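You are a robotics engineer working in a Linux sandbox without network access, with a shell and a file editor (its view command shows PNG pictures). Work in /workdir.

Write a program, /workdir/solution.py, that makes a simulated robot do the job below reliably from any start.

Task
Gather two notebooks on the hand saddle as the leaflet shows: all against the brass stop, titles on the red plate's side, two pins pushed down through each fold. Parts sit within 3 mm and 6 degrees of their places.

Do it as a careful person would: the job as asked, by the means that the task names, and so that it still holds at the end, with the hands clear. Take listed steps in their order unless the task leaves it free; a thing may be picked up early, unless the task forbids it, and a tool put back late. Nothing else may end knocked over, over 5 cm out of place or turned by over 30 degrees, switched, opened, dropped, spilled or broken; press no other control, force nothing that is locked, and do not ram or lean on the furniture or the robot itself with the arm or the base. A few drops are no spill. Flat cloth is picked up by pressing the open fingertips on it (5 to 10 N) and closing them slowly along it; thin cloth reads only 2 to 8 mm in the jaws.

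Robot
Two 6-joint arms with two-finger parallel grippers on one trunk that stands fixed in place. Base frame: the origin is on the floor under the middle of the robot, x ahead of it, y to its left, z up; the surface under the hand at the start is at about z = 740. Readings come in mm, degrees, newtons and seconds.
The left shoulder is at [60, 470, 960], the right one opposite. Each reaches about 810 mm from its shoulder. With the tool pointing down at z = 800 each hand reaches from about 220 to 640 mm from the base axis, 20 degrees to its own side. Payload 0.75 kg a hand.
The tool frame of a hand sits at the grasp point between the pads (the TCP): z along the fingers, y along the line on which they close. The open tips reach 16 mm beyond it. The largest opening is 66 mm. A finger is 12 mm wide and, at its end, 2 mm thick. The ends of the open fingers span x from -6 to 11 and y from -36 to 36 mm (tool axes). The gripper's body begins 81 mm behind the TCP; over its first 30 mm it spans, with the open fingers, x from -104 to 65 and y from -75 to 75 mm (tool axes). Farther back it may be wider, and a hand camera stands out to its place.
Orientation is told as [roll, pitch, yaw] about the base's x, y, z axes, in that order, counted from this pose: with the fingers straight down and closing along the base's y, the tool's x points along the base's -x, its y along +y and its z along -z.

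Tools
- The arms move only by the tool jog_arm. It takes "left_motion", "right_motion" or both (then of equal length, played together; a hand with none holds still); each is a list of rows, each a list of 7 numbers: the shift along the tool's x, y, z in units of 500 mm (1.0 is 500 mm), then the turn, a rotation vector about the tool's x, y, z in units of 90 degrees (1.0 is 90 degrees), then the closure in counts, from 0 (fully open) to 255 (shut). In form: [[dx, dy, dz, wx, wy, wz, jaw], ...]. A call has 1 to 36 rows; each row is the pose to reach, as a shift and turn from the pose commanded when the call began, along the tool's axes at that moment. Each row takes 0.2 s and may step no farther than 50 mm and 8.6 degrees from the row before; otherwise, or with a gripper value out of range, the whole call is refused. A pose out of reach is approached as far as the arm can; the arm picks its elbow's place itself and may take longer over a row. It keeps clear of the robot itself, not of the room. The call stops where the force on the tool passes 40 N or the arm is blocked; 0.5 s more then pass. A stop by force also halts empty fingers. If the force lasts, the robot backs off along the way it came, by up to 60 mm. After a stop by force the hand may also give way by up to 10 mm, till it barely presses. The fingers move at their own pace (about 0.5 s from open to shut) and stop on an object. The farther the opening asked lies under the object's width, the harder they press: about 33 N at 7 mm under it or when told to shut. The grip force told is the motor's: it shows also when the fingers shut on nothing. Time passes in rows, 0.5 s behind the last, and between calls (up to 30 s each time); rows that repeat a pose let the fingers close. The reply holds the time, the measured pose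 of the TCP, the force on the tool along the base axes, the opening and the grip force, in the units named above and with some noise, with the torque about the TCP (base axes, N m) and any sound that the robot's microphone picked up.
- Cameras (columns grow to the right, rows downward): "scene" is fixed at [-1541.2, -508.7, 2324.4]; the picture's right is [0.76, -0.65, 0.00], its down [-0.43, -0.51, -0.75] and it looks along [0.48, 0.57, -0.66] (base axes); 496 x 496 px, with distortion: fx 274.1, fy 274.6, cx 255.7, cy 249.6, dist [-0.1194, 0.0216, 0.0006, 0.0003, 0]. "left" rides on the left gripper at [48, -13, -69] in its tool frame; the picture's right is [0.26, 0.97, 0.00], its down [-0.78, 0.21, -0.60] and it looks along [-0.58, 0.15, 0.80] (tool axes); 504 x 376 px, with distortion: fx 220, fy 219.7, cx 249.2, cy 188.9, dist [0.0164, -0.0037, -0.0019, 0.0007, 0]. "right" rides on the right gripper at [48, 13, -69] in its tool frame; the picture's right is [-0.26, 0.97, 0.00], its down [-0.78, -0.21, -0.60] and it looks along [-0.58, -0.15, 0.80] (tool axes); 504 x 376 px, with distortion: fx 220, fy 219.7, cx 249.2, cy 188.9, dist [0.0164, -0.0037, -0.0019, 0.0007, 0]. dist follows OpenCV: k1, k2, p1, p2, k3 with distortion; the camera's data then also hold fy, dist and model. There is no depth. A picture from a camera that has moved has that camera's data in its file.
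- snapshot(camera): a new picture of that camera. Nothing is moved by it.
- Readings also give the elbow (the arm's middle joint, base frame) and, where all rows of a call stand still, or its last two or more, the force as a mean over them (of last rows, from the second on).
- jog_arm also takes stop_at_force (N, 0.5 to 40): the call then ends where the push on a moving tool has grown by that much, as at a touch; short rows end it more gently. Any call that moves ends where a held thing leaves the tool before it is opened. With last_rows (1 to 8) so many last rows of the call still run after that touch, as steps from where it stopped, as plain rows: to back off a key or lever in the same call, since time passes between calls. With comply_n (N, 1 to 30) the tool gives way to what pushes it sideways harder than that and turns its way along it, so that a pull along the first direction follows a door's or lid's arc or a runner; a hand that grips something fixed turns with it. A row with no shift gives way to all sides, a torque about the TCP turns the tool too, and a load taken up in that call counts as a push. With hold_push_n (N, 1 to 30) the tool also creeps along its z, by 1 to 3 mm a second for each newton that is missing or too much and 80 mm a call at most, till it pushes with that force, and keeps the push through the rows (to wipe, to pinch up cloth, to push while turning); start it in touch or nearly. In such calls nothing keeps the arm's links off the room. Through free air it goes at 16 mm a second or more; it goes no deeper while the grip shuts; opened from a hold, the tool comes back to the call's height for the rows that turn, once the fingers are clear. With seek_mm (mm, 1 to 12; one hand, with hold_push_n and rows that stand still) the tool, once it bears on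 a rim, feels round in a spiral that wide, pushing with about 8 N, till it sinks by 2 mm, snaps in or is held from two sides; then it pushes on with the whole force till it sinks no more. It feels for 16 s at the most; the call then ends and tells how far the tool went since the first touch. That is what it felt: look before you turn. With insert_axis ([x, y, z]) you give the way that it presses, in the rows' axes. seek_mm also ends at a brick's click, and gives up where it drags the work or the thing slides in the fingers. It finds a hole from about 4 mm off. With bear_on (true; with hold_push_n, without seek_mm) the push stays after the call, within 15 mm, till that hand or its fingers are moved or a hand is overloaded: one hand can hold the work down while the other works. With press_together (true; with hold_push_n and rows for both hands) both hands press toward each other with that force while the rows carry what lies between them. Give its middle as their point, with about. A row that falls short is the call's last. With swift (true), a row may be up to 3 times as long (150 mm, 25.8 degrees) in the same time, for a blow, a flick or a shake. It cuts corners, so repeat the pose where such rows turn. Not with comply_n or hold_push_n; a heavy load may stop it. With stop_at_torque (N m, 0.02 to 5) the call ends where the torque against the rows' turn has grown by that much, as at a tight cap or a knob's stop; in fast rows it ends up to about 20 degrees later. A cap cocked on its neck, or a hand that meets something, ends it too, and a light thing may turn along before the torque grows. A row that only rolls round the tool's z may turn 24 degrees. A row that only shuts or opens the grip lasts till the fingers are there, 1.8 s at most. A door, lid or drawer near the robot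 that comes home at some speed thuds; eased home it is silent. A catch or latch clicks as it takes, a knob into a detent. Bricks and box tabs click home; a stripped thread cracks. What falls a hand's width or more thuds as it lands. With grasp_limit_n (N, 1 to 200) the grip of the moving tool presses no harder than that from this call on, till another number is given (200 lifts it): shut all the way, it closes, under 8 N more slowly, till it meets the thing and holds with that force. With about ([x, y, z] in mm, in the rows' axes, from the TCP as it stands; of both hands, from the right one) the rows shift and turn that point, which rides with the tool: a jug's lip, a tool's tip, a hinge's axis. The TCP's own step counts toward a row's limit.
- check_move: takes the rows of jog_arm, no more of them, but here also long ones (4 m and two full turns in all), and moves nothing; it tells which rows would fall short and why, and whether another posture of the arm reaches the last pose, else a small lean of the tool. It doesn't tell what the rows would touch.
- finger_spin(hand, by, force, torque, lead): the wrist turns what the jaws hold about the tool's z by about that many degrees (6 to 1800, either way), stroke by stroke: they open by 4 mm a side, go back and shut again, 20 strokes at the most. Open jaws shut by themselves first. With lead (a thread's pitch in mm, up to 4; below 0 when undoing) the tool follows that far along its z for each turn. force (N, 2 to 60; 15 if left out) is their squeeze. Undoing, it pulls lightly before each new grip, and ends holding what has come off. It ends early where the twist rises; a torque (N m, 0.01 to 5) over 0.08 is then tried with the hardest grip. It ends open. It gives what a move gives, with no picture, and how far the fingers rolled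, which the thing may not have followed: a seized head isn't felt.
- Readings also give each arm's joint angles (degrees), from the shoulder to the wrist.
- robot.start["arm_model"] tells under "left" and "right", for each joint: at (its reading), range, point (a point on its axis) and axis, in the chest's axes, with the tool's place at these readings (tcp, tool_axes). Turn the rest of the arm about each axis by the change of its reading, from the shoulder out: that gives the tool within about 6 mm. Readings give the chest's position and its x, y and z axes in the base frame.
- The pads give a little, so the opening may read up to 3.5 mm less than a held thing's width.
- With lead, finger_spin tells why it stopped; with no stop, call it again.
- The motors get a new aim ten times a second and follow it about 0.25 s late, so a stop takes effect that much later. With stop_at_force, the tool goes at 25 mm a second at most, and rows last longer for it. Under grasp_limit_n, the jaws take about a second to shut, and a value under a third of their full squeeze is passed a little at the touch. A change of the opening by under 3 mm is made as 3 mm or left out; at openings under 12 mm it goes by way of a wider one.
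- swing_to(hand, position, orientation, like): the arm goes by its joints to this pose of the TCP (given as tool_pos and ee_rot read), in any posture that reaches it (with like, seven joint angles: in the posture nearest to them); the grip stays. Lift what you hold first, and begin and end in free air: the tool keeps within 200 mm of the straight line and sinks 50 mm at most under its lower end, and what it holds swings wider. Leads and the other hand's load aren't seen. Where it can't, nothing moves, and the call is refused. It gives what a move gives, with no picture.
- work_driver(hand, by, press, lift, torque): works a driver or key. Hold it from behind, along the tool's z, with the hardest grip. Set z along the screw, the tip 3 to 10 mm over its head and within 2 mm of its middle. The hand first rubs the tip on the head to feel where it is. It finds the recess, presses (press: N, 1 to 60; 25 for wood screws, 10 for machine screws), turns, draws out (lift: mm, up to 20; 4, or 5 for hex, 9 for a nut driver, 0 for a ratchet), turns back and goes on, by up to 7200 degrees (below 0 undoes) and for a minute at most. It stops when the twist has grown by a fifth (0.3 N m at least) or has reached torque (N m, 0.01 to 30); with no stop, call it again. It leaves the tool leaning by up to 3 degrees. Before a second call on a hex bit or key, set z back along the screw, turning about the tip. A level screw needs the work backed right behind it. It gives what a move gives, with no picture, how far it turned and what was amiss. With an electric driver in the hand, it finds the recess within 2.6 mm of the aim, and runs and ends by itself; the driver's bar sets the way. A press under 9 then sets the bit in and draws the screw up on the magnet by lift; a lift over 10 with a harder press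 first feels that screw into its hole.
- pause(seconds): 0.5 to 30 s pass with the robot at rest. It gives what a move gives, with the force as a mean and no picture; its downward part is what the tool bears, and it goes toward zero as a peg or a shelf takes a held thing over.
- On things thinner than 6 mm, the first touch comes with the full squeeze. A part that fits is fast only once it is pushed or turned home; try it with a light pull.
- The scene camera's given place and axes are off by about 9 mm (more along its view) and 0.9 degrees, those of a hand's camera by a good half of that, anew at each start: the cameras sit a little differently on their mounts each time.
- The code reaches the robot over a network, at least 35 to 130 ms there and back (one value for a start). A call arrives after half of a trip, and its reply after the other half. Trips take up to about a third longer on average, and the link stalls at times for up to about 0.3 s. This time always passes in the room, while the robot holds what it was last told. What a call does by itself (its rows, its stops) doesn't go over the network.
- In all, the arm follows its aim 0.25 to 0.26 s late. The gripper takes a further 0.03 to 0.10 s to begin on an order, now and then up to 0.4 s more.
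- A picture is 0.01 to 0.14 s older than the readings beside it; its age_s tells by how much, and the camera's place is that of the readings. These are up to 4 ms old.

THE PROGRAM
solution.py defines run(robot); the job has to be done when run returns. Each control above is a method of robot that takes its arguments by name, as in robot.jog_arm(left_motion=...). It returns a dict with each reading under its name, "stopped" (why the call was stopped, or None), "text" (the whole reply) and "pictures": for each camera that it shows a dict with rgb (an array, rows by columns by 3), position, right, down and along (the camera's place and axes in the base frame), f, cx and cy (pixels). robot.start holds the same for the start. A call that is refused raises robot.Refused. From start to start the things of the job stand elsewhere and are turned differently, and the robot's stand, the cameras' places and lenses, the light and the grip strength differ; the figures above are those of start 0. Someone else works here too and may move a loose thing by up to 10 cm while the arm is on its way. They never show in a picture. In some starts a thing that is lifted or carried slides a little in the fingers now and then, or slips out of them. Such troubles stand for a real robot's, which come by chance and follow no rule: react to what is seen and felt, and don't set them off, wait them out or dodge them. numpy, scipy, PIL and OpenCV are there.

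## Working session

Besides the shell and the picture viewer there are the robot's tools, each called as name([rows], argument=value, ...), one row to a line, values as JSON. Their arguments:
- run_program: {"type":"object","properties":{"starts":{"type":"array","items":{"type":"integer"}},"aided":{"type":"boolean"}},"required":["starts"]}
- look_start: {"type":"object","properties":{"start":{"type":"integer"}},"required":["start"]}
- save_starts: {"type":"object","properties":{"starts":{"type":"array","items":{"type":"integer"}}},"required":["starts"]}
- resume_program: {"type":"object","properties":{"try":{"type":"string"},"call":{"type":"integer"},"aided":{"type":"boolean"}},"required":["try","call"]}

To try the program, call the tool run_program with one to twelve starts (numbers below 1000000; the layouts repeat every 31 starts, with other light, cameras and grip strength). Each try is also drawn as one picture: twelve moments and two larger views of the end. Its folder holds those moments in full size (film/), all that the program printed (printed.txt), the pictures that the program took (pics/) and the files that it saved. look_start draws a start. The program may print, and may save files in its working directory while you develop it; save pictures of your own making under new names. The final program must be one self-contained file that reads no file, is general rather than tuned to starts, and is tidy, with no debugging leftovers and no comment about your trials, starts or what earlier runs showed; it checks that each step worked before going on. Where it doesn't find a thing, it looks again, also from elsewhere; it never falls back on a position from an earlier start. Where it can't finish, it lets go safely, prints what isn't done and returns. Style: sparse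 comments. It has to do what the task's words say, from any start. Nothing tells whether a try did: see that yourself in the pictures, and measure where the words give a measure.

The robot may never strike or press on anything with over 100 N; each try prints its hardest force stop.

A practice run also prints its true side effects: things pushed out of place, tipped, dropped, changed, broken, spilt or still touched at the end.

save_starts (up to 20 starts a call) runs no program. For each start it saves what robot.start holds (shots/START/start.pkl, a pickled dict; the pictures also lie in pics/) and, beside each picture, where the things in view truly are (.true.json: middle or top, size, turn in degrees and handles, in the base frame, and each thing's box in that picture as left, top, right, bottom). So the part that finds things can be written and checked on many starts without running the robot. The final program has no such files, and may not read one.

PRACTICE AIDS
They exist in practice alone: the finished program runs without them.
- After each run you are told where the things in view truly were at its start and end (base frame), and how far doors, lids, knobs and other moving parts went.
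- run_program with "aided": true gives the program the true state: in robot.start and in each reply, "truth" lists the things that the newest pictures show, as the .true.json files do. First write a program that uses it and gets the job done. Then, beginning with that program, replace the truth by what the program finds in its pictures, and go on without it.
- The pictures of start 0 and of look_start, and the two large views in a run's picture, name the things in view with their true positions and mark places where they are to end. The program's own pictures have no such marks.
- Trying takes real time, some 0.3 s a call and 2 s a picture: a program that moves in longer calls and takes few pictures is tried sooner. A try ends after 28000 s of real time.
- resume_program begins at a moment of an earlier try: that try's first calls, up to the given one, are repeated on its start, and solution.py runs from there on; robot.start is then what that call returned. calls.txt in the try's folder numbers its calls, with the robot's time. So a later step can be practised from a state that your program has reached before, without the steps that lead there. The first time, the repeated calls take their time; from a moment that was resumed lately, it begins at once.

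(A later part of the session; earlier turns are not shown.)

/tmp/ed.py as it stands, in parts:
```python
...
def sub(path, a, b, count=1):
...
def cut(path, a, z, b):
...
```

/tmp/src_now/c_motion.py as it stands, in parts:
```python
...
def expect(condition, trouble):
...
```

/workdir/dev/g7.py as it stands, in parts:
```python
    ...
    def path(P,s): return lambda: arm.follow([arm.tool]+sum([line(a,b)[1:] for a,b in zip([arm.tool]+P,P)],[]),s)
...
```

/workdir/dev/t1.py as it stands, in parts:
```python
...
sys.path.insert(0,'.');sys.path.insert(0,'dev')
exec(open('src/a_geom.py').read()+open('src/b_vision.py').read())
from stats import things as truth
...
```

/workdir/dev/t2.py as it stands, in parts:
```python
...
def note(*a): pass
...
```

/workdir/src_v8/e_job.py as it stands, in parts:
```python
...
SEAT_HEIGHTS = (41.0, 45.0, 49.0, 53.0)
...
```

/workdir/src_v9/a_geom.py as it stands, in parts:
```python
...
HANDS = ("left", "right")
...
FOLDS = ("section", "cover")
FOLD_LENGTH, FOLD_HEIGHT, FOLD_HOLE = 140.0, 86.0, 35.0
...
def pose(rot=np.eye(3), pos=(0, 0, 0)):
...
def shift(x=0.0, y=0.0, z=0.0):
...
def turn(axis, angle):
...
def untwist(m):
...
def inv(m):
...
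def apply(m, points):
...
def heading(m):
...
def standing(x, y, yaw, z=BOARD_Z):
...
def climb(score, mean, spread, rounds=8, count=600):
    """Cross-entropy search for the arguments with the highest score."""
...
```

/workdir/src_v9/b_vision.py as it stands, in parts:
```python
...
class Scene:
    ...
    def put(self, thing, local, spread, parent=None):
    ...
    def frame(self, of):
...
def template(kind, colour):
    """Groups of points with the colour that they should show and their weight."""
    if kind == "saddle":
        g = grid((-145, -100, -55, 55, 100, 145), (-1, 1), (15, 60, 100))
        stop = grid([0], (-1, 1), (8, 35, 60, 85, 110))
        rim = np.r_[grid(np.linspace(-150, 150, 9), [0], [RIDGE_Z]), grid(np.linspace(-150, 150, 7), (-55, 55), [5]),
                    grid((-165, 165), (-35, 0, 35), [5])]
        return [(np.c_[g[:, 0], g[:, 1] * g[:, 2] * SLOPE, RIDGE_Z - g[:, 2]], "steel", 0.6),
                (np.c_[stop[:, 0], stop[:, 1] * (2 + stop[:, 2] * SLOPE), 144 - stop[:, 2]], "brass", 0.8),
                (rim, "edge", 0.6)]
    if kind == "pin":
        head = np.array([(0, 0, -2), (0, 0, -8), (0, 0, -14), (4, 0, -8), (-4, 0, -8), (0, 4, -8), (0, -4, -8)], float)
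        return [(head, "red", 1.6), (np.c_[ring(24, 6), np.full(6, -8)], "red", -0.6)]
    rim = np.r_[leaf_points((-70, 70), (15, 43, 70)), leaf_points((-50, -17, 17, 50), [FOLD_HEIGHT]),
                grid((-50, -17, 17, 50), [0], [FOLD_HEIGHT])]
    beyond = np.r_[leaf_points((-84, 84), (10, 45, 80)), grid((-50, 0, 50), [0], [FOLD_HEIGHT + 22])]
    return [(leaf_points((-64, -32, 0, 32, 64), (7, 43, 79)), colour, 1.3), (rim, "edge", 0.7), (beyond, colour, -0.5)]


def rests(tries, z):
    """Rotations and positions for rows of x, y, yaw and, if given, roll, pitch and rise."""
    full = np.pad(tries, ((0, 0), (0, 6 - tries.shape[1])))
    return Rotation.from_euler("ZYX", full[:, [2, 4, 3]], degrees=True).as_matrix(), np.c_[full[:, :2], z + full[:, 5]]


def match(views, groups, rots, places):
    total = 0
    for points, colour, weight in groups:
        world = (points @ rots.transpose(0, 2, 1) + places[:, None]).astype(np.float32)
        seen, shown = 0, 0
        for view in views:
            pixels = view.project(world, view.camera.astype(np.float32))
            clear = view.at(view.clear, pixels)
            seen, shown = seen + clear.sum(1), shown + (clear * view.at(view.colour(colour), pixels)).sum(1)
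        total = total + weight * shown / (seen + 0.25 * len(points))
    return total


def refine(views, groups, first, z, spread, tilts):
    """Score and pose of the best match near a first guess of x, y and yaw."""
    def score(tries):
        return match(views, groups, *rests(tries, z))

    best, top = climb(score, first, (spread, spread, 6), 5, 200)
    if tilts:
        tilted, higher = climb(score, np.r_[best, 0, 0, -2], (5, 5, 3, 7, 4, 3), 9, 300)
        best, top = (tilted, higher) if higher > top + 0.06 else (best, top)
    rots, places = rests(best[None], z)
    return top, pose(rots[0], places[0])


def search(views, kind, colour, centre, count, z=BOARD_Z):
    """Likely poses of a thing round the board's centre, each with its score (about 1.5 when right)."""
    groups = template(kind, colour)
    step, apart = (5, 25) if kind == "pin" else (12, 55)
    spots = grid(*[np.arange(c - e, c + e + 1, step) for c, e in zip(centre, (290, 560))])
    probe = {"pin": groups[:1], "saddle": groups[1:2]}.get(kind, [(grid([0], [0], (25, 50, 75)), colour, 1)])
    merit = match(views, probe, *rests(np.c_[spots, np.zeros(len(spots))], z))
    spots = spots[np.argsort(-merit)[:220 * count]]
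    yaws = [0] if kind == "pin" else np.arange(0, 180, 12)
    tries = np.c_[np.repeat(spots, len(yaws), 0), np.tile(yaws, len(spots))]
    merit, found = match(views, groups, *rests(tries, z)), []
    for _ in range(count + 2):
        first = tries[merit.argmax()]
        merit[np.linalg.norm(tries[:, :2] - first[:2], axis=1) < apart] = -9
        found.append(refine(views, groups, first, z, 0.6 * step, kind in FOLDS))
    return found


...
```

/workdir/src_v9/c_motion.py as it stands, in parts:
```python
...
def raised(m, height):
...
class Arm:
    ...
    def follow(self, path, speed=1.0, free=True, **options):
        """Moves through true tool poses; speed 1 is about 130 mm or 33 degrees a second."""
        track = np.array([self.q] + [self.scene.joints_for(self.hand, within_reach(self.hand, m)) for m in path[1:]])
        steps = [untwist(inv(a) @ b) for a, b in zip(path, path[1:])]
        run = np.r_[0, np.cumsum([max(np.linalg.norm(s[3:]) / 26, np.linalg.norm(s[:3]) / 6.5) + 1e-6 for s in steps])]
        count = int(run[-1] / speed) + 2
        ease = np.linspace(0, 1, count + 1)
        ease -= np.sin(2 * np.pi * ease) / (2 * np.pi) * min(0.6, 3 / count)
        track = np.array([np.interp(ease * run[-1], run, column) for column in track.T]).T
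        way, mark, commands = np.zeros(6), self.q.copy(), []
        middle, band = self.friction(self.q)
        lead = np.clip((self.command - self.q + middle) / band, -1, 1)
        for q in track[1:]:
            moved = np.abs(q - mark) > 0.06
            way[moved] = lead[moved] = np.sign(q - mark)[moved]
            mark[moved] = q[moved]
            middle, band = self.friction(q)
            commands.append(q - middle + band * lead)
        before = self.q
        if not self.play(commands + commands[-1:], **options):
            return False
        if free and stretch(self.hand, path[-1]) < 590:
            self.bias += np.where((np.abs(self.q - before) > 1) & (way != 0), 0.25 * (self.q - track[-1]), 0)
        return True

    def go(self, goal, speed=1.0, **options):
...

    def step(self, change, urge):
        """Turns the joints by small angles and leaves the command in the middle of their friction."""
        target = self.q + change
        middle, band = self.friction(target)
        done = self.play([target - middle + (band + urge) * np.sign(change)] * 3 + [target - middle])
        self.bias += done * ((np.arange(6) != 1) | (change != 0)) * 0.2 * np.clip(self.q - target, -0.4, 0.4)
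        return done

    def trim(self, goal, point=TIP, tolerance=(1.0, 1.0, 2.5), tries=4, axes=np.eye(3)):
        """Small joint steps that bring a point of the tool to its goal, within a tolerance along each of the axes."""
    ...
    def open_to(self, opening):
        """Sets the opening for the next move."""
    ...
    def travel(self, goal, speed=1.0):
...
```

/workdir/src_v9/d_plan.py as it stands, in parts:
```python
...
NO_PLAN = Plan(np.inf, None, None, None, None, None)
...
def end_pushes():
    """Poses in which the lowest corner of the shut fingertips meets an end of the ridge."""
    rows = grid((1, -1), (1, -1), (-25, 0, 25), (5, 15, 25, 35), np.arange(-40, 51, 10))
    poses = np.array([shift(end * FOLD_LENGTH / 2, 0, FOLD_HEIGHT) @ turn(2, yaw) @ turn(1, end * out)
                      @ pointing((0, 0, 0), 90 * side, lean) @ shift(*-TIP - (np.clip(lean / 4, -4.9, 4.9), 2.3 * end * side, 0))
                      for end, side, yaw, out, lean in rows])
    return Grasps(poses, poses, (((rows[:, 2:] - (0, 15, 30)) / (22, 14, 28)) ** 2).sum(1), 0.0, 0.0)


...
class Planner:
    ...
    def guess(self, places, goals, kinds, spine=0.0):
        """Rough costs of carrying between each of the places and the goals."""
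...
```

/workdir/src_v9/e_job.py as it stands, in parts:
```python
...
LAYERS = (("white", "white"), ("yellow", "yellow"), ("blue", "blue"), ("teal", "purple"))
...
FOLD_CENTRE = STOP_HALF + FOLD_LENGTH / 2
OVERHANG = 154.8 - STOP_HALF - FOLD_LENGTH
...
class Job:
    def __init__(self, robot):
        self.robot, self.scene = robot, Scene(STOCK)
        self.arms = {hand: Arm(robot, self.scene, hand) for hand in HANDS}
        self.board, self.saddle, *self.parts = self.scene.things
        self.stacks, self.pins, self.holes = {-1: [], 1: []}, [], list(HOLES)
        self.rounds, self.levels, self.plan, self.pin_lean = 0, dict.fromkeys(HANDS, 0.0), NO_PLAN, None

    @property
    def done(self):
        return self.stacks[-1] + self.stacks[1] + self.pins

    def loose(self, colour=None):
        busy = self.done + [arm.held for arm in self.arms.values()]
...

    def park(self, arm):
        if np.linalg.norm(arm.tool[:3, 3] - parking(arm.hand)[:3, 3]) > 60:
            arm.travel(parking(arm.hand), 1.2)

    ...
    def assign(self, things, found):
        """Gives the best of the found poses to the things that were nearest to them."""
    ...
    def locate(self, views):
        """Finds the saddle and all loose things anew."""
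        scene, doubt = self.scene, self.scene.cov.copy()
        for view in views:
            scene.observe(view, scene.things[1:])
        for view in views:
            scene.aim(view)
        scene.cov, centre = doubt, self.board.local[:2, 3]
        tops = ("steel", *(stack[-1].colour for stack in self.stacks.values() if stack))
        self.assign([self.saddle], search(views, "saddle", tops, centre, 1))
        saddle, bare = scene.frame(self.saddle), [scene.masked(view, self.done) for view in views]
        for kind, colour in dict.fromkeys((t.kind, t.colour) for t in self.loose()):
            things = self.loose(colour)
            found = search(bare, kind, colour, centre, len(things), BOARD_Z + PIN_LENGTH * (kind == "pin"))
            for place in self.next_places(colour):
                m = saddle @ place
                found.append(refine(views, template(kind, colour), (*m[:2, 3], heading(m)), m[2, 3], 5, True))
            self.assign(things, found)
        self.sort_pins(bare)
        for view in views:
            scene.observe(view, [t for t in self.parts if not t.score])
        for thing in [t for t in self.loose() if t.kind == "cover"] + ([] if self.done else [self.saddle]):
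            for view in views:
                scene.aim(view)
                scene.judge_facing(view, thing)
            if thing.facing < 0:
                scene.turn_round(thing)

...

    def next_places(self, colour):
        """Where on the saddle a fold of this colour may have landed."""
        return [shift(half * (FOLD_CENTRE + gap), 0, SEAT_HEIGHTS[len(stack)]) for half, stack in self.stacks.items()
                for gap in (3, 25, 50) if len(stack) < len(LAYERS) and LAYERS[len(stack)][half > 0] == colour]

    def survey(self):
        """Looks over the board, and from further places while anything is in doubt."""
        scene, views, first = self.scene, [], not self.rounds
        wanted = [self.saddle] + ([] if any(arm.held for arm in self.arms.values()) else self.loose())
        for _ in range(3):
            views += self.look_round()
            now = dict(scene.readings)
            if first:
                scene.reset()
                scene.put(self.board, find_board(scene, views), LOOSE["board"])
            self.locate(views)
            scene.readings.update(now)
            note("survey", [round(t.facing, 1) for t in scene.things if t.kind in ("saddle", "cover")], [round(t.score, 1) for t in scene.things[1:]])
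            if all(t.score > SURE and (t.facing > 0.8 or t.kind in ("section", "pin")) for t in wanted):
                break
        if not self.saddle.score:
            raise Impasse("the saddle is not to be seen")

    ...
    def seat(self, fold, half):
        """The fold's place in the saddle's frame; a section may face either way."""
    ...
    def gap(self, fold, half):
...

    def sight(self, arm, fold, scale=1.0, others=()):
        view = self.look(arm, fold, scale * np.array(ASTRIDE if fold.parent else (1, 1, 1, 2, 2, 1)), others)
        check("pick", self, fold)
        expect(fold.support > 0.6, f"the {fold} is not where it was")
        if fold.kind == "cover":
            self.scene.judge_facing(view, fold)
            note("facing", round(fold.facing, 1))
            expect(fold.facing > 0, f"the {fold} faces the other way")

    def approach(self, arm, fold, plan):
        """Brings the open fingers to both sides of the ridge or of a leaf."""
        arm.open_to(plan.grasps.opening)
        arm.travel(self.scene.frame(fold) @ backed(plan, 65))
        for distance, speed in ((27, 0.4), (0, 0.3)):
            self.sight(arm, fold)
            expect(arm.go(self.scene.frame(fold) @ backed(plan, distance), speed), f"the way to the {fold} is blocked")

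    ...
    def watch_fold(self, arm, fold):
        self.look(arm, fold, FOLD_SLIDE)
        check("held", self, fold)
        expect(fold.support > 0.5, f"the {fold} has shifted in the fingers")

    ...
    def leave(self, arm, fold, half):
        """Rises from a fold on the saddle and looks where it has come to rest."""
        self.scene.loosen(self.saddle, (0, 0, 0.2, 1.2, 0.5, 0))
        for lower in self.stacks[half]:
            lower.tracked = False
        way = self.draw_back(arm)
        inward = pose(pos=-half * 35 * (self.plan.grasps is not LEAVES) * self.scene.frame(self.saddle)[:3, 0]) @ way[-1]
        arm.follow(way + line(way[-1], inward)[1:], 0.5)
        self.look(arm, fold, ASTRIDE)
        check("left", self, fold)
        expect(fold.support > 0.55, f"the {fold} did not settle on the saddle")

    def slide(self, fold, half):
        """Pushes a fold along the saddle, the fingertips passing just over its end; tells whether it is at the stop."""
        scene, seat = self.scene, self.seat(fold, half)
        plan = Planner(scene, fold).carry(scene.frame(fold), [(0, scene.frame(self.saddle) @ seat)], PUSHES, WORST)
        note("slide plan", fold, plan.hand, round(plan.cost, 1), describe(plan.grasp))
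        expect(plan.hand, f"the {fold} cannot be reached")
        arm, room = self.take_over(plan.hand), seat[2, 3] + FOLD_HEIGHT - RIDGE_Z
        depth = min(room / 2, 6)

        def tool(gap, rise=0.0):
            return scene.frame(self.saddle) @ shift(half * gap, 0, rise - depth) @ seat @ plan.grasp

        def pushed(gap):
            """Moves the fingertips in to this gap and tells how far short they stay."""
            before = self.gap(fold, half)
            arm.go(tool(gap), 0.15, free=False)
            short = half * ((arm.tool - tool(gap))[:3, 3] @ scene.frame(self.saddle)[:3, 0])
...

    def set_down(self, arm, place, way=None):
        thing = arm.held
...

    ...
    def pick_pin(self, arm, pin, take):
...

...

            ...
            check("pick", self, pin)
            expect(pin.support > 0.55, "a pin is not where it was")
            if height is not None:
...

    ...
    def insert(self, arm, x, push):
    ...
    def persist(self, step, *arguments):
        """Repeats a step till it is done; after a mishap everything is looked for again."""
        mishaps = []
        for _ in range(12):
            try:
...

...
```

```bash
cd /workdir; cat dev/build.py; cat dev/s.py; cat dev/n.sh; cat dev/rp.py; cat dev/tail.py; cat dev/ed.py; cat /tmp/q5.py
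```

```text
# python3 dev/build.py [log.pkl N] [extra.py]: dev build; python3 dev/build.py final: clean build
import sys,glob,re,os
def source(): return ''.join(open(f).read() for f in sorted(glob.glob('/workdir/src/*.py')))
def dev(replay=None,extra=''): return source()+extra+open('/workdir/dev/tail.py').read()+f"REPLAY={replay!r}\n"
if __name__=='__main__':
    a=sys.argv[1:]
    if a==['final']: s=re.sub(r'(?m)^ *(note|check)\(.*\n','',source())
    else:
        extra=open(a.pop()).read() if a and a[-1].endswith('.py') else ''
        s=dev(None,extra+(f'RESUME={(os.path.abspath(a[0]),int(a[1]))!r}\n' if a else ''))
    open('/workdir/solution.py','w').write(s); compile(s,'s','exec')
# digest: python3 dev/s.py RUN... ; one line per run
import sys,re,numpy as np,glob
def vec(s,k):
    m=re.search(k+r'\[([^]]*)\]',s); return np.array(m.group(1).split(),float) if m else None
def digest(run,limit=1300):
    o=[]; first=None; last=None
    for l in open(f'runs/{run}/notes.txt'):
        m=re.match(r'\[(\d+)\] (.*)',l)
        if not m:
            if 'Error' in l: o.append(l.strip())
            continue
        n,t=m.groups(); w=t.split()
        if w[0]=='plan': o.append(f"|{n} {w[1][0]}{w[4][0].upper()}{'*' if w[7]=='SPINE' else ''}{float(w[5]):.0f}{'' if w[6]=='True' else '>'}"); first=None
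        elif t.startswith('pin plan'): o.append(f"|{n} P{w[3][0].upper()}{float(w[4]):.0f}"); first=None
        elif t.startswith('slide plan'): o.append('s')
        elif w[0]=='pinch': o.append('.')
        elif w[0]=='held' and vec(t,'hand') is not None:
            h=vec(t,'hand')
            if first is not None and np.linalg.norm(h-first)>2.5: o.append(f" ~{np.linalg.norm(h-first):.0f}")
            first=h
        elif w[0]=='left':
            e,r=vec(t,'est'),vec(t,'true')
            if r is not None and (np.abs(e-r).max()>1.8 or 75.5<abs(r[0])<95): o.append(f"({abs(e[0])-74:.1f}/{abs(r[0])-74:.1f})")
            elif r is None and 75<abs(e[0])<95: o.append(f"({abs(e[0])-74:.1f})")
        elif w[0]=='TROUBLE': o.append(f" !{n} "+' '.join(x for x in w[1:] if x!='the')+'!')
        elif w[0]=='STOPPED': o.append(f" {'LEFT' if 'left the tool' in t else 'STOP'}{n}")
        elif w[0]=='OVERSHOOT': o.append(f' ov{float(w[1]):.0f}')
        elif w[0] in('MISS','ASTRAY','REFUSED'): o.append(' '+w[0])
        elif w[0]=='survey' and int(n)>20: o.append('$')
        elif w[0]=='passage': o.append(f" pass{float(w[1]):.0f}")
        elif w[0]=='cpu': o.append(f" END{n} cpu{w[1]}")
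    s=''.join(o); return s if len(s)<limit else s[:limit]+'...'
if __name__=='__main__':
    for a in sys.argv[1:]:
        for d in sorted(glob.glob(f'runs/{a}*'),key=lambda d:int(d.split('start')[1])) if '_' not in a else ['runs/'+a]:
            r=d[5:]; print(r,digest(r),'::',open(d+'/printed.txt').read().strip().replace('\n',' / ')[-200:])
#!/bin/bash
# compact notes: n.sh run from to
awk -F'[][]' -v a=${2:-0} -v b=${3:-99999} '{k=$2+0} k>=a&&k<=b' runs/$1/notes.txt | sed -E 's/\[ +/[/g; s/ +/ /g; s/([0-9])\.0([] ])/\1\2/g' | cut -c1-${4:-160}
# offline replay from the last saved state: [SRC=src_v9] [CROP=n] python3 dev/rp.py scale cols RUN call... [RUN call...] -> overlays
import sys,os,glob,pickle; sys.path[:0]=['/workdir','/workdir/dev']
import build; from ov0 import tile
if os.environ.get('SRC'): build.source=lambda:''.join(open(f).read() for f in sorted(glob.glob(f'/workdir/{os.environ["SRC"]}/*.py')))
def replay(run,n=10**6,want=(),scale=1,crop=None,quiet=False,extra='',dots=True,first=None):
    log=f'/workdir/runs/{run}/log.pkl'; first=min(want) if first is None and want else first
    if first:
        ks=[k for k in pickle.load(open(log,'rb')).get('states',{}) if k<first]
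        if ks: extra+=f'RESUME={(log,max(ks))!r}\n'
    G={}; exec(build.dev((log,n),extra),G); ims={}; np=G['np']; cv2=G['cv2']
    if quiet: G['note']=lambda *a:None
    lk=G['Job'].look
    def look(job,arm,thing=None,*a,**k):
        v=lk(job,arm,thing,*a,**k); sc=job.scene; c=len(G['REC'].log); G['JOB']=job; G['VIEW']=v
        if c in want:
            P=sc.outline(v,[t for t in sc.things if t.tracked or t is thing]).points; px=v.project(P); im=(v.image+(1-v.clear[...,None])*(0,0,40)).clip(0,255).astype(np.uint8)
            if crop:
                a=np.clip(v.project(G["apply"](sc.frame(thing),(0,0,-35*(thing.kind=="pin")))).astype(int)-crop//2,0,v.size-crop); im=im[a[1]:a[1]+crop,a[0]:a[0]+crop]; px=px-a
            im=cv2.resize(im,None,fx=scale,fy=scale,interpolation=cv2.INTER_CUBIC)
            for a in px if dots else (): cv2.circle(im,tuple(((a+.5)*scale*16-8).astype(int)),18,(255,0,255),-1,cv2.LINE_AA,4)
            im=np.ascontiguousarray(im[::-1,::-1]); cv2.putText(im,str(c),(5,20),0,.6,(255,255,0),2); ims[c]=im
        return v
    G['Job'].look=look; G['run'](None)
    return G,[ims[c] for c in want if c in ims]
if __name__=='__main__':
    a=sys.argv; ims=[]; jobs=[]
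    for x in a[3:]:
        if 'start' in x: jobs.append((x,[]))
        else: jobs[-1][1].append(int(x))
    for run,want in jobs: ims+=replay(run,max(want),want,float(a[1]),quiet=not os.environ.get('LOUD'),crop=int(os.environ.get('CROP',0)))[1]
    if ims: tile(ims,int(a[2]))

# ---- dev harness
import pickle, os, sys, traceback, time
np.set_printoptions(suppress=True,precision=1,linewidth=200,floatmode='fixed')
REC=None
np.set_printoptions(legacy='1.25')
def odd(job,thing):
    o=[f'{t.colour}{t.support:.2f}/{t.samples}' for t in job.scene.things if t is not thing and t.tracked and t.parent not in HANDS and t.samples>=20 and t.support<.45]
    return ['odd']+o if o else []
def note(*a):
    if not a: return
    if REC is None or REC.r is None: print(f"[{len(REC.log) if REC else ''}]",*a)
    elif len(REC.log)>=len(REC.old):
        with open('notes.txt','a') as f: print(f"[{len(REC.log)}]",*a,file=f)
def describe(g):
    if g is None: return ''
    z=-g[:3,2]; return f"along{np.degrees(np.arcsin(z[0])):.0f} across{np.degrees(np.arctan2(z[1],z[2])):.0f} off{apply(g,TIP)[0]:.0f} cam{np.sign(g[0,0]):+.0f}"
def true_thing(thing,sc):
    c=apply(sc.frame(thing),(0,0,{'saddle':72,'pin':-30,'board':5}.get(thing.kind,43)))
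    L=[x for x in REC.truth if x['name'].endswith(thing.kind) and (thing.kind in('saddle','board') or thing.colour in x['name'])]
    return min(L,key=lambda x:np.linalg.norm(x['centre']-c)) if L else None
def check(tag,job,thing):
    sc=job.scene; S=sc.frame(job.saddle); m=inv(S)@sc.frame(thing); k={'pin':-30}.get(thing.kind,43)
    o=f"{tag} {thing.colour} sup{thing.support:.2f}/{thing.samples} S{job.saddle.support:.2f}/{job.saddle.samples} est{apply(m,(0,0,k))} rpy{(Rotation.from_matrix(m[:3,:3]).as_euler('xyz',degrees=True)+90)%180-90}"
    t,s=true_thing(thing,sc),true_thing(job.saddle,sc)
    if t and s:
        yaw=s['yaw']+180*(np.cos(np.radians(s['yaw']-heading(S)))<0)
        o+=f" true{apply(inv(standing(*s['centre'][:2],yaw)),t['centre'])} y{(t['yaw']-yaw+90)%180-90:.0f} t{t['tilt']}"
    if t and thing.parent in HANDS: o+=f" hand{apply(inv(sc.tool(thing.parent)),t['centre'])}"
    for h in HANDS:
        if job.arms[h].held: o+=f" F{job.arms[h].force} o{job.arms[h].opening}"
    note(o)
    if HOOK: HOOK(tag,job,thing)
HOOK=globals().get('HOOK')
def verdict(T):
    S=[x for x in T if x['name'].endswith('saddle')]
    if not S: return 'no saddle'
    B=inv(standing(*S[0]['centre'][:2],S[0]['yaw'])); good=0; bad=[]
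    for x in T:
        c=apply(B,x['centre']); n=x['name']; dy=(x.get('yaw',0)-S[0]['yaw']+180)%360-180
        if n.endswith('register pin'): e=min(np.linalg.norm(c-(a,0,127)) for a in(-109,-39,39,109)); a=x['tilt']
        elif 'folded' in n:
            z=dict(white=84,yellow=88,blue=92).get(n.split()[0],96); xs=dict(teal=[-74],purple=[74]).get(n.split()[0],[-74,74])
            e=min(np.linalg.norm(c-(a,0,z)) for a in xs); a=max(x['tilt'],abs(dy if z==96 else (dy+90)%180-90))
        else: continue
        if e<2.4 and a<5: good+=1
        else: bad.append(f"{n.split()[0]}{c.round().astype(int)}a{a:.0f}")
    return f"GOOD {good} bad {' '.join(bad[:4])}"
def _pack(r):
    r=dict(r)
    if r.get('pictures'): r['pictures']={k:dict(v,rgb=cv2.imencode('.png',np.asarray(v['rgb']))[1]) for k,v in r['pictures'].items()}
    return r
def _unpack(r):
    r=dict(r)
    if r.get('pictures'): r['pictures']={k:dict(v,rgb=cv2.imdecode(v['rgb'],1)) for k,v in r['pictures'].items()}
    return r
class EndOfLog(BaseException): pass
class Recorder:
    def __init__(s,robot,old=None,n=None):
        s.r=robot; s.log=[]; s.old=old['log'][:n] if old else []; s.truth=[]
        s.start=_unpack(old['start']) if old else robot.start
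        s.Refused=robot.Refused if robot else type('Refused',(Exception,),{})
    def __getattr__(s,name):
        def call(**kw):
            def is_trim(n,kw):
                r=kw.get('left_motion') or kw.get('right_motion'); return n=='jog_arm' and len(r) in(2,4) and np.allclose(r[0],r[1])
            def key(n,kw):
                r=kw.get('left_motion') or kw.get('right_motion')
                return (n,kw.get('camera')) if not r else ('left_motion' in kw,is_trim(n,kw),r[0][6],'grasp_limit_n' in kw)
            k=len(s.log); j=k
            while j<len(s.old) and key(*s.old[j][:2])!=key(name,kw) and s.old[j][0]!='snapshot' and not(is_trim(name,kw)): j+=1
            if j<len(s.old) and key(*s.old[j][:2])==key(name,kw) or j==len(s.old): s.log+=s.old[k:j]; k=j
            if k<len(s.old) and name=='jog_arm' and key(*s.old[k][:2])!=key(name,kw):
                return [e[2] for e in s.log if e[0]!='snapshot' and not isinstance(e[2],str)][-1]
            if k<len(s.old):
                if s.old[k][0]!=name: print('DIVERGED at',k,s.old[k][0],name); raise EndOfLog
                s.log.append(s.old[k]); r=s.old[k][2]
                if isinstance(r,str): raise s.Refused(r)
                r=_unpack(r)
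            else:
                if s.r is None: raise EndOfLog
                try: r=getattr(s.r,name)(**kw)
                except s.Refused as e: s.log.append((name,kw,str(e))); note('REFUSED',name,e); raise
                s.log.append((name,kw,_pack(r)))
            if r.get('stopped'): note('STOPPED',r['stopped'])
            if r.get('truth') and name=='snapshot':
                t=r['truth']; s.truth=t['things'] if isinstance(t,dict) else t
            return r
        return call
_follow=Arm.follow
def _fo(self,*a,**k):
    if REC.old and len(REC.log)>=len(REC.old) and not getattr(self,'live',0):
        self.live=1; self.bias=np.zeros(6); self.settle()
    return _follow(self,*a,**k)
Arm.follow=_fo
STATES={}
def get_state(job):
    sc=job.scene; T=sc.things; ix=lambda t:T.index(t) if isinstance(t,Thing) else t
    return copy.deepcopy(dict(scene={k:v for k,v in vars(sc).items() if k!='things'},things=[{k:ix(v) for k,v in vars(t).items() if k!='shape'} for t in T],
        arms={h:{k:ix(v) for k,v in vars(a).items() if k not in('robot','scene','reply')} for h,a in job.arms.items()},stacks={h:[ix(t) for t in s] for h,s in job.stacks.items()},pins=[ix(t) for t in job.pins],
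        rest={k:getattr(job,k) for k in('holes','rounds','levels','pin_lean')}))
def set_state(job,s):
    sc=job.scene; T=sc.things; ob=lambda i:T[i] if isinstance(i,int) else i
    vars(sc).update(s['scene']); vars(job).update(s['rest'])
    for t,d in zip(T,s['things']): vars(t).update(d); t.parent=ob(t.parent)
    for h,d in s['arms'].items(): a=job.arms[h]; vars(a).update(d); a.held=ob(a.held); a.reply=REC.start
    job.stacks={h:[T[i] for i in v] for h,v in s['stacks'].items()}; job.pins=[T[i] for i in s['pins']]
def _keep(f):
    def g(job,*a):
        STATES.setdefault(len(REC.log),get_state(job)); return f(job,*a)
    return g
Job.gather,Job.fasten=_keep(Job.gather),_keep(Job.fasten)
RESUME=globals().get('RESUME')
def resume(robot):
    log,n=RESUME; old=pickle.load(open(log,'rb')); s=old['states'][n] if 'states' in old else pickle.load(open(log+'.states','rb'))[n]
    REC.start=_unpack(old['start']); REC.log=old['log'][:n]; REC.truth=[]
    init=Job.__init__
    def i2(job,r): init(job,r); set_state(job,s)
    Job.__init__=i2
    def work(job):
        if hasattr(job,'assemble'): return job.assemble()
        while job.holes: job.persist(job.fasten)
    Job.work=work
_run=run
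def run(robot):
    global REC
    REC=Recorder(robot,*((pickle.load(open(REPLAY[0],'rb')),REPLAY[1]) if REPLAY else ()))
    t0=time.process_time()
    if RESUME: resume(robot)
    try: _run(REC)
    except EndOfLog: pass
    except Exception as e:
        note(traceback.format_exc()); print('EXC',len(REC.log),repr(e))
    finally:
        if robot and 'truth' in robot.start: REC.old=[]; REC.snapshot(camera='scene'); print(verdict(REC.truth))
        note('cpu',round(time.process_time()-t0))
        if robot: pickle.dump(dict(start=_pack(REC.start),log=REC.log,states=STATES),open('log.pkl','wb'))
def truerr(job,pin):
    sc=job.scene; t,s=true_thing(pin,sc),true_thing(job.saddle,sc)
    if not(t and s): return ''
    S=sc.frame(job.saddle); yaw=s['yaw']+180*(np.cos(np.radians(s['yaw']-heading(S)))<0); m=inv(S)@sc.frame(pin)
    return f"err{apply(m,(0,0,-30))-apply(inv(standing(*s['centre'][:2],yaw)),t['centre'])} tilt{np.degrees(np.arccos(m[2,2])):.0f}/{t['tilt']}"
import re
def sub(path, a, b, count=1):
    s=open(path).read()
    assert a in s, (path, a[:60])
    open(path,'w').write(s.replace(a,b,count))
def cut(path, a, z, b):
    s=open(path).read(); i=s.index(a); j=s.index(z,i) if z else len(s)
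    open(path,'w').write(s[:i]+b+s[j:])
import sys,pickle; sys.path[:0]=['.','dev']
import build; exec(build.dev())
L=pickle.load(open(sys.argv[1],'rb'))['log']; hand=sys.argv[2]; np.set_printoptions(precision=2)
prev=None
for k in range(int(sys.argv[3]),int(sys.argv[4])):
    n,kw,r=L[k]
    if n=='snapshot' or isinstance(r,str): print(k+1,n); continue
    m=read_pose(r,hand); q=joints(hand,m); rows=kw.get(hand+'_motion')
    print(k+1,n[:3],len(rows) if rows else '',(np.array(rows[0][:3])*500).round(1) if rows and len(rows)==4 else '',q-prev if prev is not None else q,m[:3,3].round(1),round(float(stretch(hand,m))),r[hand+'_opening'],(r['stopped'] or '')[:10]); prev=q
```

```bash
cd /workdir; cat > /tmp/e1.py <<'EOF'
import sys; sys.path.insert(0,'dev')
from ed import *
M='src/c_motion.py'; J='src/e_job.py'; V='src/b_vision.py'; P='src/d_plan.py'
sub(M,"""        lead = np.clip((self.command - self.q + middle) / band, -1, 1)
""","""        lead = np.clip((self.command - self.q + middle) / band, -1, 1) * (np.ptp(track, axis=0) > 0.06)
""")
sub(M,"""    def step(self, change, urge):""","""    def shove(self, goal, point, speed):
        \"\"\"Takes a point of the tool straight to its goal with the shoulder at rest, whose friction would make it dip.\"\"\"
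        def tool(change):
            return self.scene.tool(self.hand, self.q + np.insert(change, 1, 0))

        def error(change, target):
            m = tool(change)
            return np.r_[8 * (apply(m, point) - target), untwist(inv(self.tool) @ m)[:3], change * (1, 2, 1, 1, 1)]

        targets = np.linspace(apply(self.tool, point), apply(goal, point), 5)
        return self.follow([tool(least_squares(error, np.zeros(5), args=(t,)).x) for t in targets], speed, False)

    def step(self, change, urge):""")
sub(P,"(5, 15, 25, 35), np.arange(-40, 51, 10))","(5, 15, 25, 35, 45), np.arange(-40, 51, 10))")
sub(P,"(0, 15, 30)) / (22, 14, 28))","(0, 28, 30)) / (22, 13, 28))")
cut(J,"        depth = min(room / 2, 6)\n","    def set_down(",'''        depth, corner = min(room / 2, 6), apply(inv(plan.grasp), (half * seat[0, 0] * FOLD_LENGTH / 2, 0, FOLD_HEIGHT))

        def tool(gap, rise=0.0):
            return scene.frame(self.saddle) @ shift(half * gap, 0, rise - depth) @ seat @ plan.grasp

        def pushed(gap):
            """Moves the fingertips in to this gap and tells how far short they stay, and the fold's shift if it stayed."""
            before = self.gap(fold, half)
            arm.shove(tool(gap), corner, 0.15)
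            short = half * (apply(arm.tool, corner) - apply(tool(gap), corner)) @ scene.frame(self.saddle)[:3, 0]
            scene.put(fold, shift(half * np.clip(gap + short, 0.3, before)) @ seat, (0, 0, 0, 1.5, 0, 0), self.saddle)
            note("z1", round((apply(arm.tool, corner) - apply(tool(0), corner))[2], 1), round(short, 1), arm.force)
            return short, [half * seat[0, 0] * (before - self.gap(fold, half))]

        arm.open_to(0)
        arm.travel(tool(max(self.gap(fold, half) + 12, OVERHANG + 8), 30))
        self.sight(arm, fold)
        for attempt in range(4):
            start = max(self.gap(fold, half) + 7, OVERHANG + 4)
            expect(arm.go(tool(start), 0.3), f"the way to the {fold} is blocked")
            self.sight(arm, fold)
            if self.gap(fold, half) > OVERHANG + 6:
                arm.trim(tool(start, -2), corner, (3, 2, 2))
                self.sight(arm, fold, others=pushed(OVERHANG + 4)[1])
            arm.trim(tool(OVERHANG + 4), corner, (2.5, 1.5, max(room / 2 - 1.5, 0.8)), tries=6)
            note("z0", round((apply(arm.tool, corner) - apply(tool(0), corner))[2], 1))
            short, unmoved = pushed(-1.5 - 0.7 * attempt)
            arm.shove(tool(short + 4, 1), corner, 0.2)
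            arm.go(tool(OVERHANG + 4, 25), 0.4, free=False)
            self.sight(arm, fold, others=unmoved)
            note("pushed", f"{depth:.1f} short {short:.1f} gap {self.gap(fold, half):.1f}")
            home = self.gap(fold, half) < min(1.2 + 0.5 * attempt, 2.2)
            if home:
                break
            depth = np.clip(depth + (-1 if short > 8 else 1) * (self.gap(fold, half) > 4), -1, room + 1)
        arm.go(raised(arm.tool, 30), 0.6)
        return home

''')
# saddle template, perched folds
sub(V,'''g[:, 2]], "steel", 0.6),''','''g[:, 2]], colour, 0.6),''')
cut(V,'def rests(','def match(','''def rests(tries, z):
    """Rotations and positions for rows of x, y, yaw and, if given, pitch, roll and rise."""
    full = np.pad(tries, ((0, 0), (0, 6 - tries.shape[1])))
    return Rotation.from_euler("ZYX", full[:, 2:5], degrees=True).as_matrix(), np.c_[full[:, :2], z + full[:, 5]]


''')
cut(V,'def refine(','def search(','''def refine(views, groups, guess, spread, tilts):
    """Score and pose of the best match near a guess."""
    def score(tries):
        return match(views, groups, *rests(tries, guess[2, 3]))

    first = np.r_[guess[:2, 3], Rotation.from_matrix(guess[:3, :3]).as_euler("ZYX", degrees=True), 0]
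    best, top = climb(score, first, (spread, spread, 6, 0, 0, 0), 5, 200)
    if tilts:
        tilted, higher = climb(score, best - (0, 0, 0, 0, 0, 2), (5, 5, 3, 4, 7, 3), 9, 300)
        best, top = (tilted, higher) if higher > top + 0.06 else (best, top)
    rots, places = rests(best[None], guess[2, 3])
    return top, pose(rots[0], places[0])


''')
sub(V,"refine(views, groups, first, z, 0.6 * step, kind in FOLDS)","refine(views, groups, standing(*first, z), 0.6 * step, kind in FOLDS)")
sub(J,'''        tops = ("steel", *(stack[-1].colour for stack in self.stacks.values() if stack))
        self.assign([self.saddle], search(views, "saddle", tops, centre, 1))
''','''        tops = ("steel", *(colour for half, stack in self.stacks.items() if self.begun
                           for layer in LAYERS[max(len(stack) - 1, 0):len(stack) + 1] for colour in [layer[half > 0]]))
        found = search(views, "saddle", tops, centre, 1)
        if self.saddle.score:
            found.append(refine(views, template("saddle", tops), self.saddle.local, 4, False))
        self.assign([self.saddle], found)
''')
sub(J,'''            for place in self.next_places(colour):
                m = saddle @ place
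                found.append(refine(views, template(kind, colour), (*m[:2, 3], heading(m)), m[2, 3], 5, True))
''','''            found += [refine(views, template(kind, colour), saddle @ place, 5, True) for place in self.next_places(colour)]
''')
cut(J,'    def next_places(','    def survey(','''    def next_places(self, colour):
        """Where on the saddle a fold of this colour may have landed: astride, or with one end on the stop."""
        return [shift(half * x, 0, z) @ turn(1, half * pitch) for half, stack in self.stacks.items()
                if len(stack) < len(LAYERS) and LAYERS[len(stack)][half > 0] == colour
                for x, z, pitch in [(FOLD_CENTRE + gap, SEAT_HEIGHTS[len(stack)], 0) for gap in (3, 25, 50)]
                + [(50, 62 + 2 * len(stack), 16 - 1.6 * len(stack))]]

''')
sub(J,'''        self.rounds, self.levels, self.plan, self.pin_lean = 0, dict.fromkeys(HANDS, 0.0), NO_PLAN, None
''','''        self.rounds, self.levels, self.plan, self.pin_lean = 0, dict.fromkeys(HANDS, 0.0), NO_PLAN, None
        self.mishaps = []

    @property
    def begun(self):
        return self.plan is not NO_PLAN
''')
sub(J,'''    def park(self, arm):''','''    def confirm(self, thing, least, trouble):
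        """Checks the fit of a thing; less is asked each time that a new search has led back to the same doubt."""
        expect(thing.support > least - 0.08 * self.mishaps.count(trouble), trouble)

    def park(self, arm):''')
sub(J,'''    def sight(self, arm, fold, scale=1.0, others=()):''','''    def sight(self, arm, fold, scale=1.0, others=(), least=0.55):''')
sub(J,'''expect(fold.support > 0.6, f"the {fold} is not where it was")''','''self.confirm(fold, least, f"the {fold} is not where it was")''')
sub(J,'''        self.sight(arm, fold)
        arm.trim(self.scene.frame(fold) @ grasp, tolerance=(1.2, 1.2, 2.5))''','''        self.sight(arm, fold, least=0.4)
        arm.trim(self.scene.frame(fold) @ grasp, tolerance=(1.2, 1.2, 2.5))''')
sub(J,'''expect(fold.support > 0.5, f"the {fold} has shifted in the fingers")''','''self.confirm(fold, 0.5, f"the {fold} has shifted in the fingers")''')
sub(J,'''expect(fold.support > 0.55, f"the {fold} did not settle on the saddle")''','''self.confirm(fold, 0.55, f"the {fold} did not settle on the saddle")''')
sub(J,'''expect(pin.support > 0.55, "a pin is not where it was")''','''self.confirm(pin, 0.55, "a pin is not where it was")''')
sub(J,"        mishaps = []\n        for _ in range(12):","        mishaps = self.mishaps = []\n        for _ in range(12):")
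EOF
python3 /tmp/e1.py && python3 dev/build.py && grep -n "refine(" src/*.py; python3 dev/s.py 042
```

```text
src/b_vision.py:554:def refine(views, groups, guess, spread, tilts):
src/b_vision.py:582:        found.append(refine(views, groups, standing(*first, z), 0.6 * step, kind in FOLDS))
src/e_job.py:124:            found.append(refine(views, template("saddle", tops), self.saddle.local, 4, False))
src/e_job.py:130:            found += [refine(views, template(kind, colour), saddle @ place, 5, True) for place in self.next_places(colour)]
042_start46 |19 wR2 ~3(28.6/26.6)s|51 wL2 ~3s|86 yL*5>..|106 yL2s|144 yR*6>..|165 yR4s|203 bR2 ~8s|241 bL2 ov-50 !244 blue section is not where it was!$$$|303 bL2 ~6s|340 tL*4>..|361 tL2s|392 pR1 ~3s|429 PR1|463 PL0|497 PR0|537 PL0 MISS END606 cpu105 :: GOOD 5 bad
042_start47 |19 wR2s|58 wL2s !91 white section is not where it was!$$$ END151 cpu44 :: ection, blue section, blue section, teal cover, purple cover, red pin, red pin, red pin, red pin / GOOD 0 bad white[-63   0 104]a16 white[91  0 84]a0 yellow[ 151 -164   43]a0 yellow[-264  107   36]a12
042_start50 |19 wR2 ~6s|56 wL3 ~3s|94 yL2s|127 yR*4>...|160 yR1 !166 yellow section is not where it was!$$$|225 yR2 !231 yellow section is not where it was!$$$|288 yR2 ~8(27.0/32.2)s|326 bR2 ~12(34.4/32.2)s|359 bL1s|398 pR3> pass15 !405 purple cover is not where it was!$$$ END465 cpu113 :: addle is not to be seen. Still to place: teal cover, purple cover, red pin, red pin, red pin, red pin / GOOD 6 bad teal[ 95 124  43]a163 purple[-403   34   43]a17 red[ -4 168  30]a4 red[-54 172  30]a4
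042_start51 |19 wR*5>.|34 wR2 pass10 ~4s|68 wL2 ~4s !111 white section is not where it was!$$$|170 wL*16 !172 white section is not where it was!$$$|228 wL*16 !230 white section is not where it was!$$$|286 wL*16 !288 white section is not where it was! END290 cpu112 :: ection, blue section, blue section, teal cover, purple cover, red pin, red pin, red pin, red pin / GOOD 0 bad white[-61   1 104]a16 white[93  0 84]a0 yellow[ 149 -166   43]a0 yellow[-368   55   43]a24
042_start55 |19 wR*5>.|37 wR2 ~6s|74 wL3s|109 yL4 ~4s|141 yR*5>..|162 yR2 ~7s|192 bR2 ~9s|223 bL3 !226 blue section is not where it was!$$$|285 bL3 ~5s|318 pR5>|336 pL4 pass7 ~8s|377 tL4> ov-22 !389 teal cover has shifted in fingers!$$$|453 tL*6>.|468 tR3s|501 PL0|541 PL1|585 PL0|628 PR0 END674 cpu147 :: GOOD 8 bad
042_start59 |19 wR*4>.|37 wR2s|69 wL3 ~8s|105 yL1 ~3s|140 yR*19. ~7|165 bR2 ~12s|204 bL1 ~3s|242 tL1s|276 pR1s|312 PR0 MISS MISS MISS MISS MISS MISS MISS|526 PL0|625 PR0|664 PL0 END710 cpu79 :: GOOD 11 bad
042_start63 $|37 wR1 ~3s ov-16 !75 white section is not where it was!$$$s|144 wL2s|176 yL*23>..........|250 yL2s|287 yR*7>. LEFT301 !302 yellow section was stopped on its way!$$$|361 yR*6>.|378 yR4 ~3(29.7/32.7)s|411 bR2 pass10s|449 bL1s|487 pR3>|505 pL3 ~3s|550 tL*6>.|567 tR3 pass6 ~9s|604 PL0|660 PR1 STOP669|703 PL0|742 PR0 END835 cpu210 :: GOOD 12 bad
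042_start71 $|37 wR*5>. LEFT48 !49 white section was stopped on its way!$$|88 wR2 ~3s !116 white section is not where it was!$s|146 wL2 ~4s STOP183|187 yL*5>..|212 yL2 ~5 ov6s|248 yR*8>.|266 yR4 ~3s|298 bR4 ~3s|332 bL1 ~4s|366 tL2>|383 tL1 ~14s|414 pR2 ~3s|451 PR0 MISS MISS MISS MISS MISS MISS MISS MISS !659 a pin does not find its hole!$ MISS MISS MISS MISS MISS MISS !814 no pin is to be seen!$|835 PL1|868 PR0|908 PL0 MISS END949 cpu142 :: GOOD 10 bad
```

```bash
cd /workdir; export OMP_NUM_THREADS=1; (time LOUD=1 python3 dev/rp.py 1.2 2 042_start51 111 172 2>&1 | tail -22 | cut -c1-200); dev/n.sh 042_start59 312 420 170
```

```text
[90] slide plan white section left 0.1 along21 across32 off73 cam-1
[91] ASTRAY [31.6 19.0 97.4 -4.8 32.8 36.9] [ 27.5  15.9 102.1  18.2  25.5  18.1]
DIVERGED at 91 snapshot swing_to
[91] cpu 0
[312] pin plan 39 right 0 along13 across-16 off39 cam+1
[314] pick red sup1.00/20 S0.69/113 est[25.6 -187 29] rpy[3.3 -2.9 -89.8] true[26 -187 30] y0 t4
[316] pick red sup1.00/23 S0.69/100 est[25.7 -187 29.1] rpy[3.5 -3.2 -89.8] true[26 -187 30] y0 t4
[318] pick red sup0.96/28 S0.75/79 est[25.5 -186.9 29.2] rpy[3.8 -3.2 -89.9] true[26 -187 30] y0 t4
[320] grip 11.5
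[322] held red sup1.00/16 S0.70/98 est[26 -187.3 68.1] rpy[4.2 -3.2 -89.9] true[26 -187 69] y0 t4 hand[2.6 -2.4 35.3] F[0.6 0.4 -5] o11.5
[324] saddle 179 0.96
[325] post [-211.5 -57.6 109.7] own [5.3 -8.5 -0]
[329] tip 1.00/16 [-1 0.1 10.4] 2.5 err[-0.1 -0.7 0.4] tilt0/2
[335] tip 0.88/16 [-0.8 -0.2 5.4] -2.2 err[-0.3 -0.5 0.4] tilt2/3
[344] tip 0.82/17 [-1.3 -0.4 9] -3.1 err[0.1 -0.5 1] tilt2/2
[348] tip 0.82/17 [-1.6 0.9 9.5] -3 err[0 -0.5 1.5] tilt1/2
[357] tip 0.76/17 [-1.9 1.1 13.2] 2.5 err[0.6 -0.3 1.2] tilt2/2
[360] tip 0.76/17 [-0.8 0.7 7.7] 2.6 err[0.4 -0.3 0.7] tilt2/3
[363] tip 0.76/17 [-0.9 0.7 -0.5] 9.4 err[0.1 -0.1 1.5] tilt3/4
[363] MISS [0.5 0]
[366] tip 1.00/15 [-3.5 4.9 11.6] 2.1 err[-0.6 0.5 0.6] tilt3/1
[371] tip 1.00/15 [-1.6 1.1 10.3] -0.6 err[0.1 0.1 1.3] tilt2/1
[376] tip 1.00/15 [-1.9 1.1 10.3] -1.8 err[-1 0.8 1.2] tilt3/2
[382] tip 1.00/16 [-0.6 0.5 8] -2.6 err[-0.5 0.5 1] tilt3/2
[385] tip 0.94/16 [-1.1 -1.9 -10.4] 0.7 err[-0.4 0.8 0.6] tilt2/4
[385] outside 43.0
[385] MISS [0.5 -0.2]
[388] tip 1.00/14 [0.4 0.8 8.6] -2.6 err[-0.4 0.4 0.6] tilt1/5
[391] tip 0.86/14 [0.7 -2.2 -13] -1.9 err[-0.8 1.2 1] tilt1/7
[391] outside 25.0
[394] tip 1.00/14 [-5.1 -2.8 -17.2] 3.3 err[-1.3 2 0.8] tilt2/6
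[394] outside 18.0
[394] MISS [1.4 0.5]
[397] tip 1.00/16 [2.3 -0.1 8.1] -3.6 err[-1.2 0.6 0.1] tilt2/7
[407] tip 1.00/16 [0.8 0.9 16.3] -4 err[-0.7 0.7 1.3] tilt2/5
[413] tip 1.00/16 [0.2 3.2 5.5] -2.8 err[-0.3 0.7 0.5] tilt1/6
[416] tip 0.76/17 [2.6 -0.5 6.7] -0.9 err[0.3 -0.5 0.6] tilt5/6
real	0m0.884s
user	0m0.780s
sys	0m0.087s
```

```bash
cd /workdir; export OMP_NUM_THREADS=1; SRC=src_v9 CROP=110 python3 dev/rp.py 3 4 042_start59 359 360 362 363 384 385 390 391 2>&1 | tail -3; dev/n.sh 042_start71 451 560 150
```

```text
[451] pin plan 39 right 0.4 along10 across-28 off39 cam+1
[453] pick red sup1.00/23 S0.79/154 est[-31.8 -164.8 29.4] rpy[3.5 -3 70.6] true[-31.4 -165.2 30] y-21 t4
[455] pick red sup1.00/28 S0.79/131 est[-32.2 -164.7 29.5] rpy[4 -3.5 70.5] true[-31.4 -165.2 30] y-21 t4
[457] pick red sup1.00/34 S0.75/103 est[-32.1 -164.6 29.9] rpy[4.8 -4.2 70.4] true[-31.4 -165.2 30] y-21 t4
[459] grip 11.8
[461] held red sup1.00/21 S0.81/107 est[-31 -164.1 70.4] rpy[5.4 -3.4 70.4] true[-30.5 -165.6 71] y-21 t5 hand[9.6 5.2 33] F[0.2 0.6 -6.1] o11.8
[463] saddle 94 0.91
[464] post [-218.5 16.7 109.8] own [2.1 -9.8 -0]
[468] tip 0.96/23 [-0.8 3.5 9.3] 2.7 err[-0.3 0.7 0.3] tilt1/1
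[473] tip 0.96/23 [0.1 1.5 7.3] -0.3 err[-0.1 0.6 0.3] tilt2/0
[476] tip 0.95/22 [1.7 3.6 -13] 2.2 err[-0.2 -0.2 -0] tilt4/1
[476] outside 21.0
[476] MISS [0.5 0]
[479] tip 1.00/22 [-2.3 4.4 9.1] 0.9 err[-0.6 1.6 0] tilt3/3
[488] tip 0.95/21 [0.3 1.7 5.8] 2.7 err[-0.8 2.1 -0.3] tilt3/2
[491] tip 1.00/21 [0.8 0.2 6.4] 0.7 err[-0.9 1.9 0.4] tilt3/2
[494] tip 1.00/22 [1.4 -4.1 -11.1] 3.5 err[-0 1.1 -0.1] tilt1/1
[494] outside 26.0
[494] MISS [1.4 -1.2]
[497] tip 1.00/22 [3.1 1.1 6] -3 err[-0.3 0.4 1] tilt2/1
[501] tip 1.00/23 [2.4 2.2 12] -0.9 err[-0.3 0.2 -0] tilt2/0
[504] refit 0.34 0.78 32 [-0.3 0.1 1.7]
[504] tip 0.96/23 [2.3 0.3 -4.7] 4.1 err[0.2 -1 0.2] tilt4/1
[504] MISS [2.3 0.8]
[507] tip 1.00/23 [-0.5 4.3 9] 1 err[-0.1 0.2 1] tilt0/3
[511] tip 0.96/23 [0.3 2.6 8] -0.4 err[0 -0.2 1] tilt0/3
[521] tip 1.00/23 [0.1 0.7 8.6] -0.9 err[-0.4 0.3 0.6] tilt0/2
[524] tip 0.92/24 [1.4 -4.7 -16.1] 2.2 err[-0.3 -1.4 0.8] tilt5/0
[524] outside 22.0
[524] MISS [0.4 0.3]
[527] tip 1.00/23 [1 4.3 5.5] 1.4 err[-0.4 -0.1 0.5] tilt2/5
[531] tip 1.00/23 [0.7 2.7 5.9] 1.5 err[-0 0.5 -0.1] tilt1/5
[535] tip 1.00/23 [0.4 2.9 10.6] -1 err[-0.6 -0.3 0.6] tilt2/5
[538] tip 1.00/21 [2.2 2.8 -12.9] -0.1 err[0.4 -0.4 0.1] tilt0/4
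[538] outside 21.0
[541] tip 1.00/20 [1.7 3.5 -17.3] 1.3 err[0.7 -1.4 0.7] tilt0/5
[541] outside 28.0
[541] MISS [1.3 1.2]
[544] tip 0.95/22 [0.7 2.7 6.7] -3.9 err[-0.7 0.3 -0.3] tilt3/5
[554] tip 0.95/19 [1.3 4.9 8.6] 0.2 err[-0.1 1.8 0.4] tilt6/5
```

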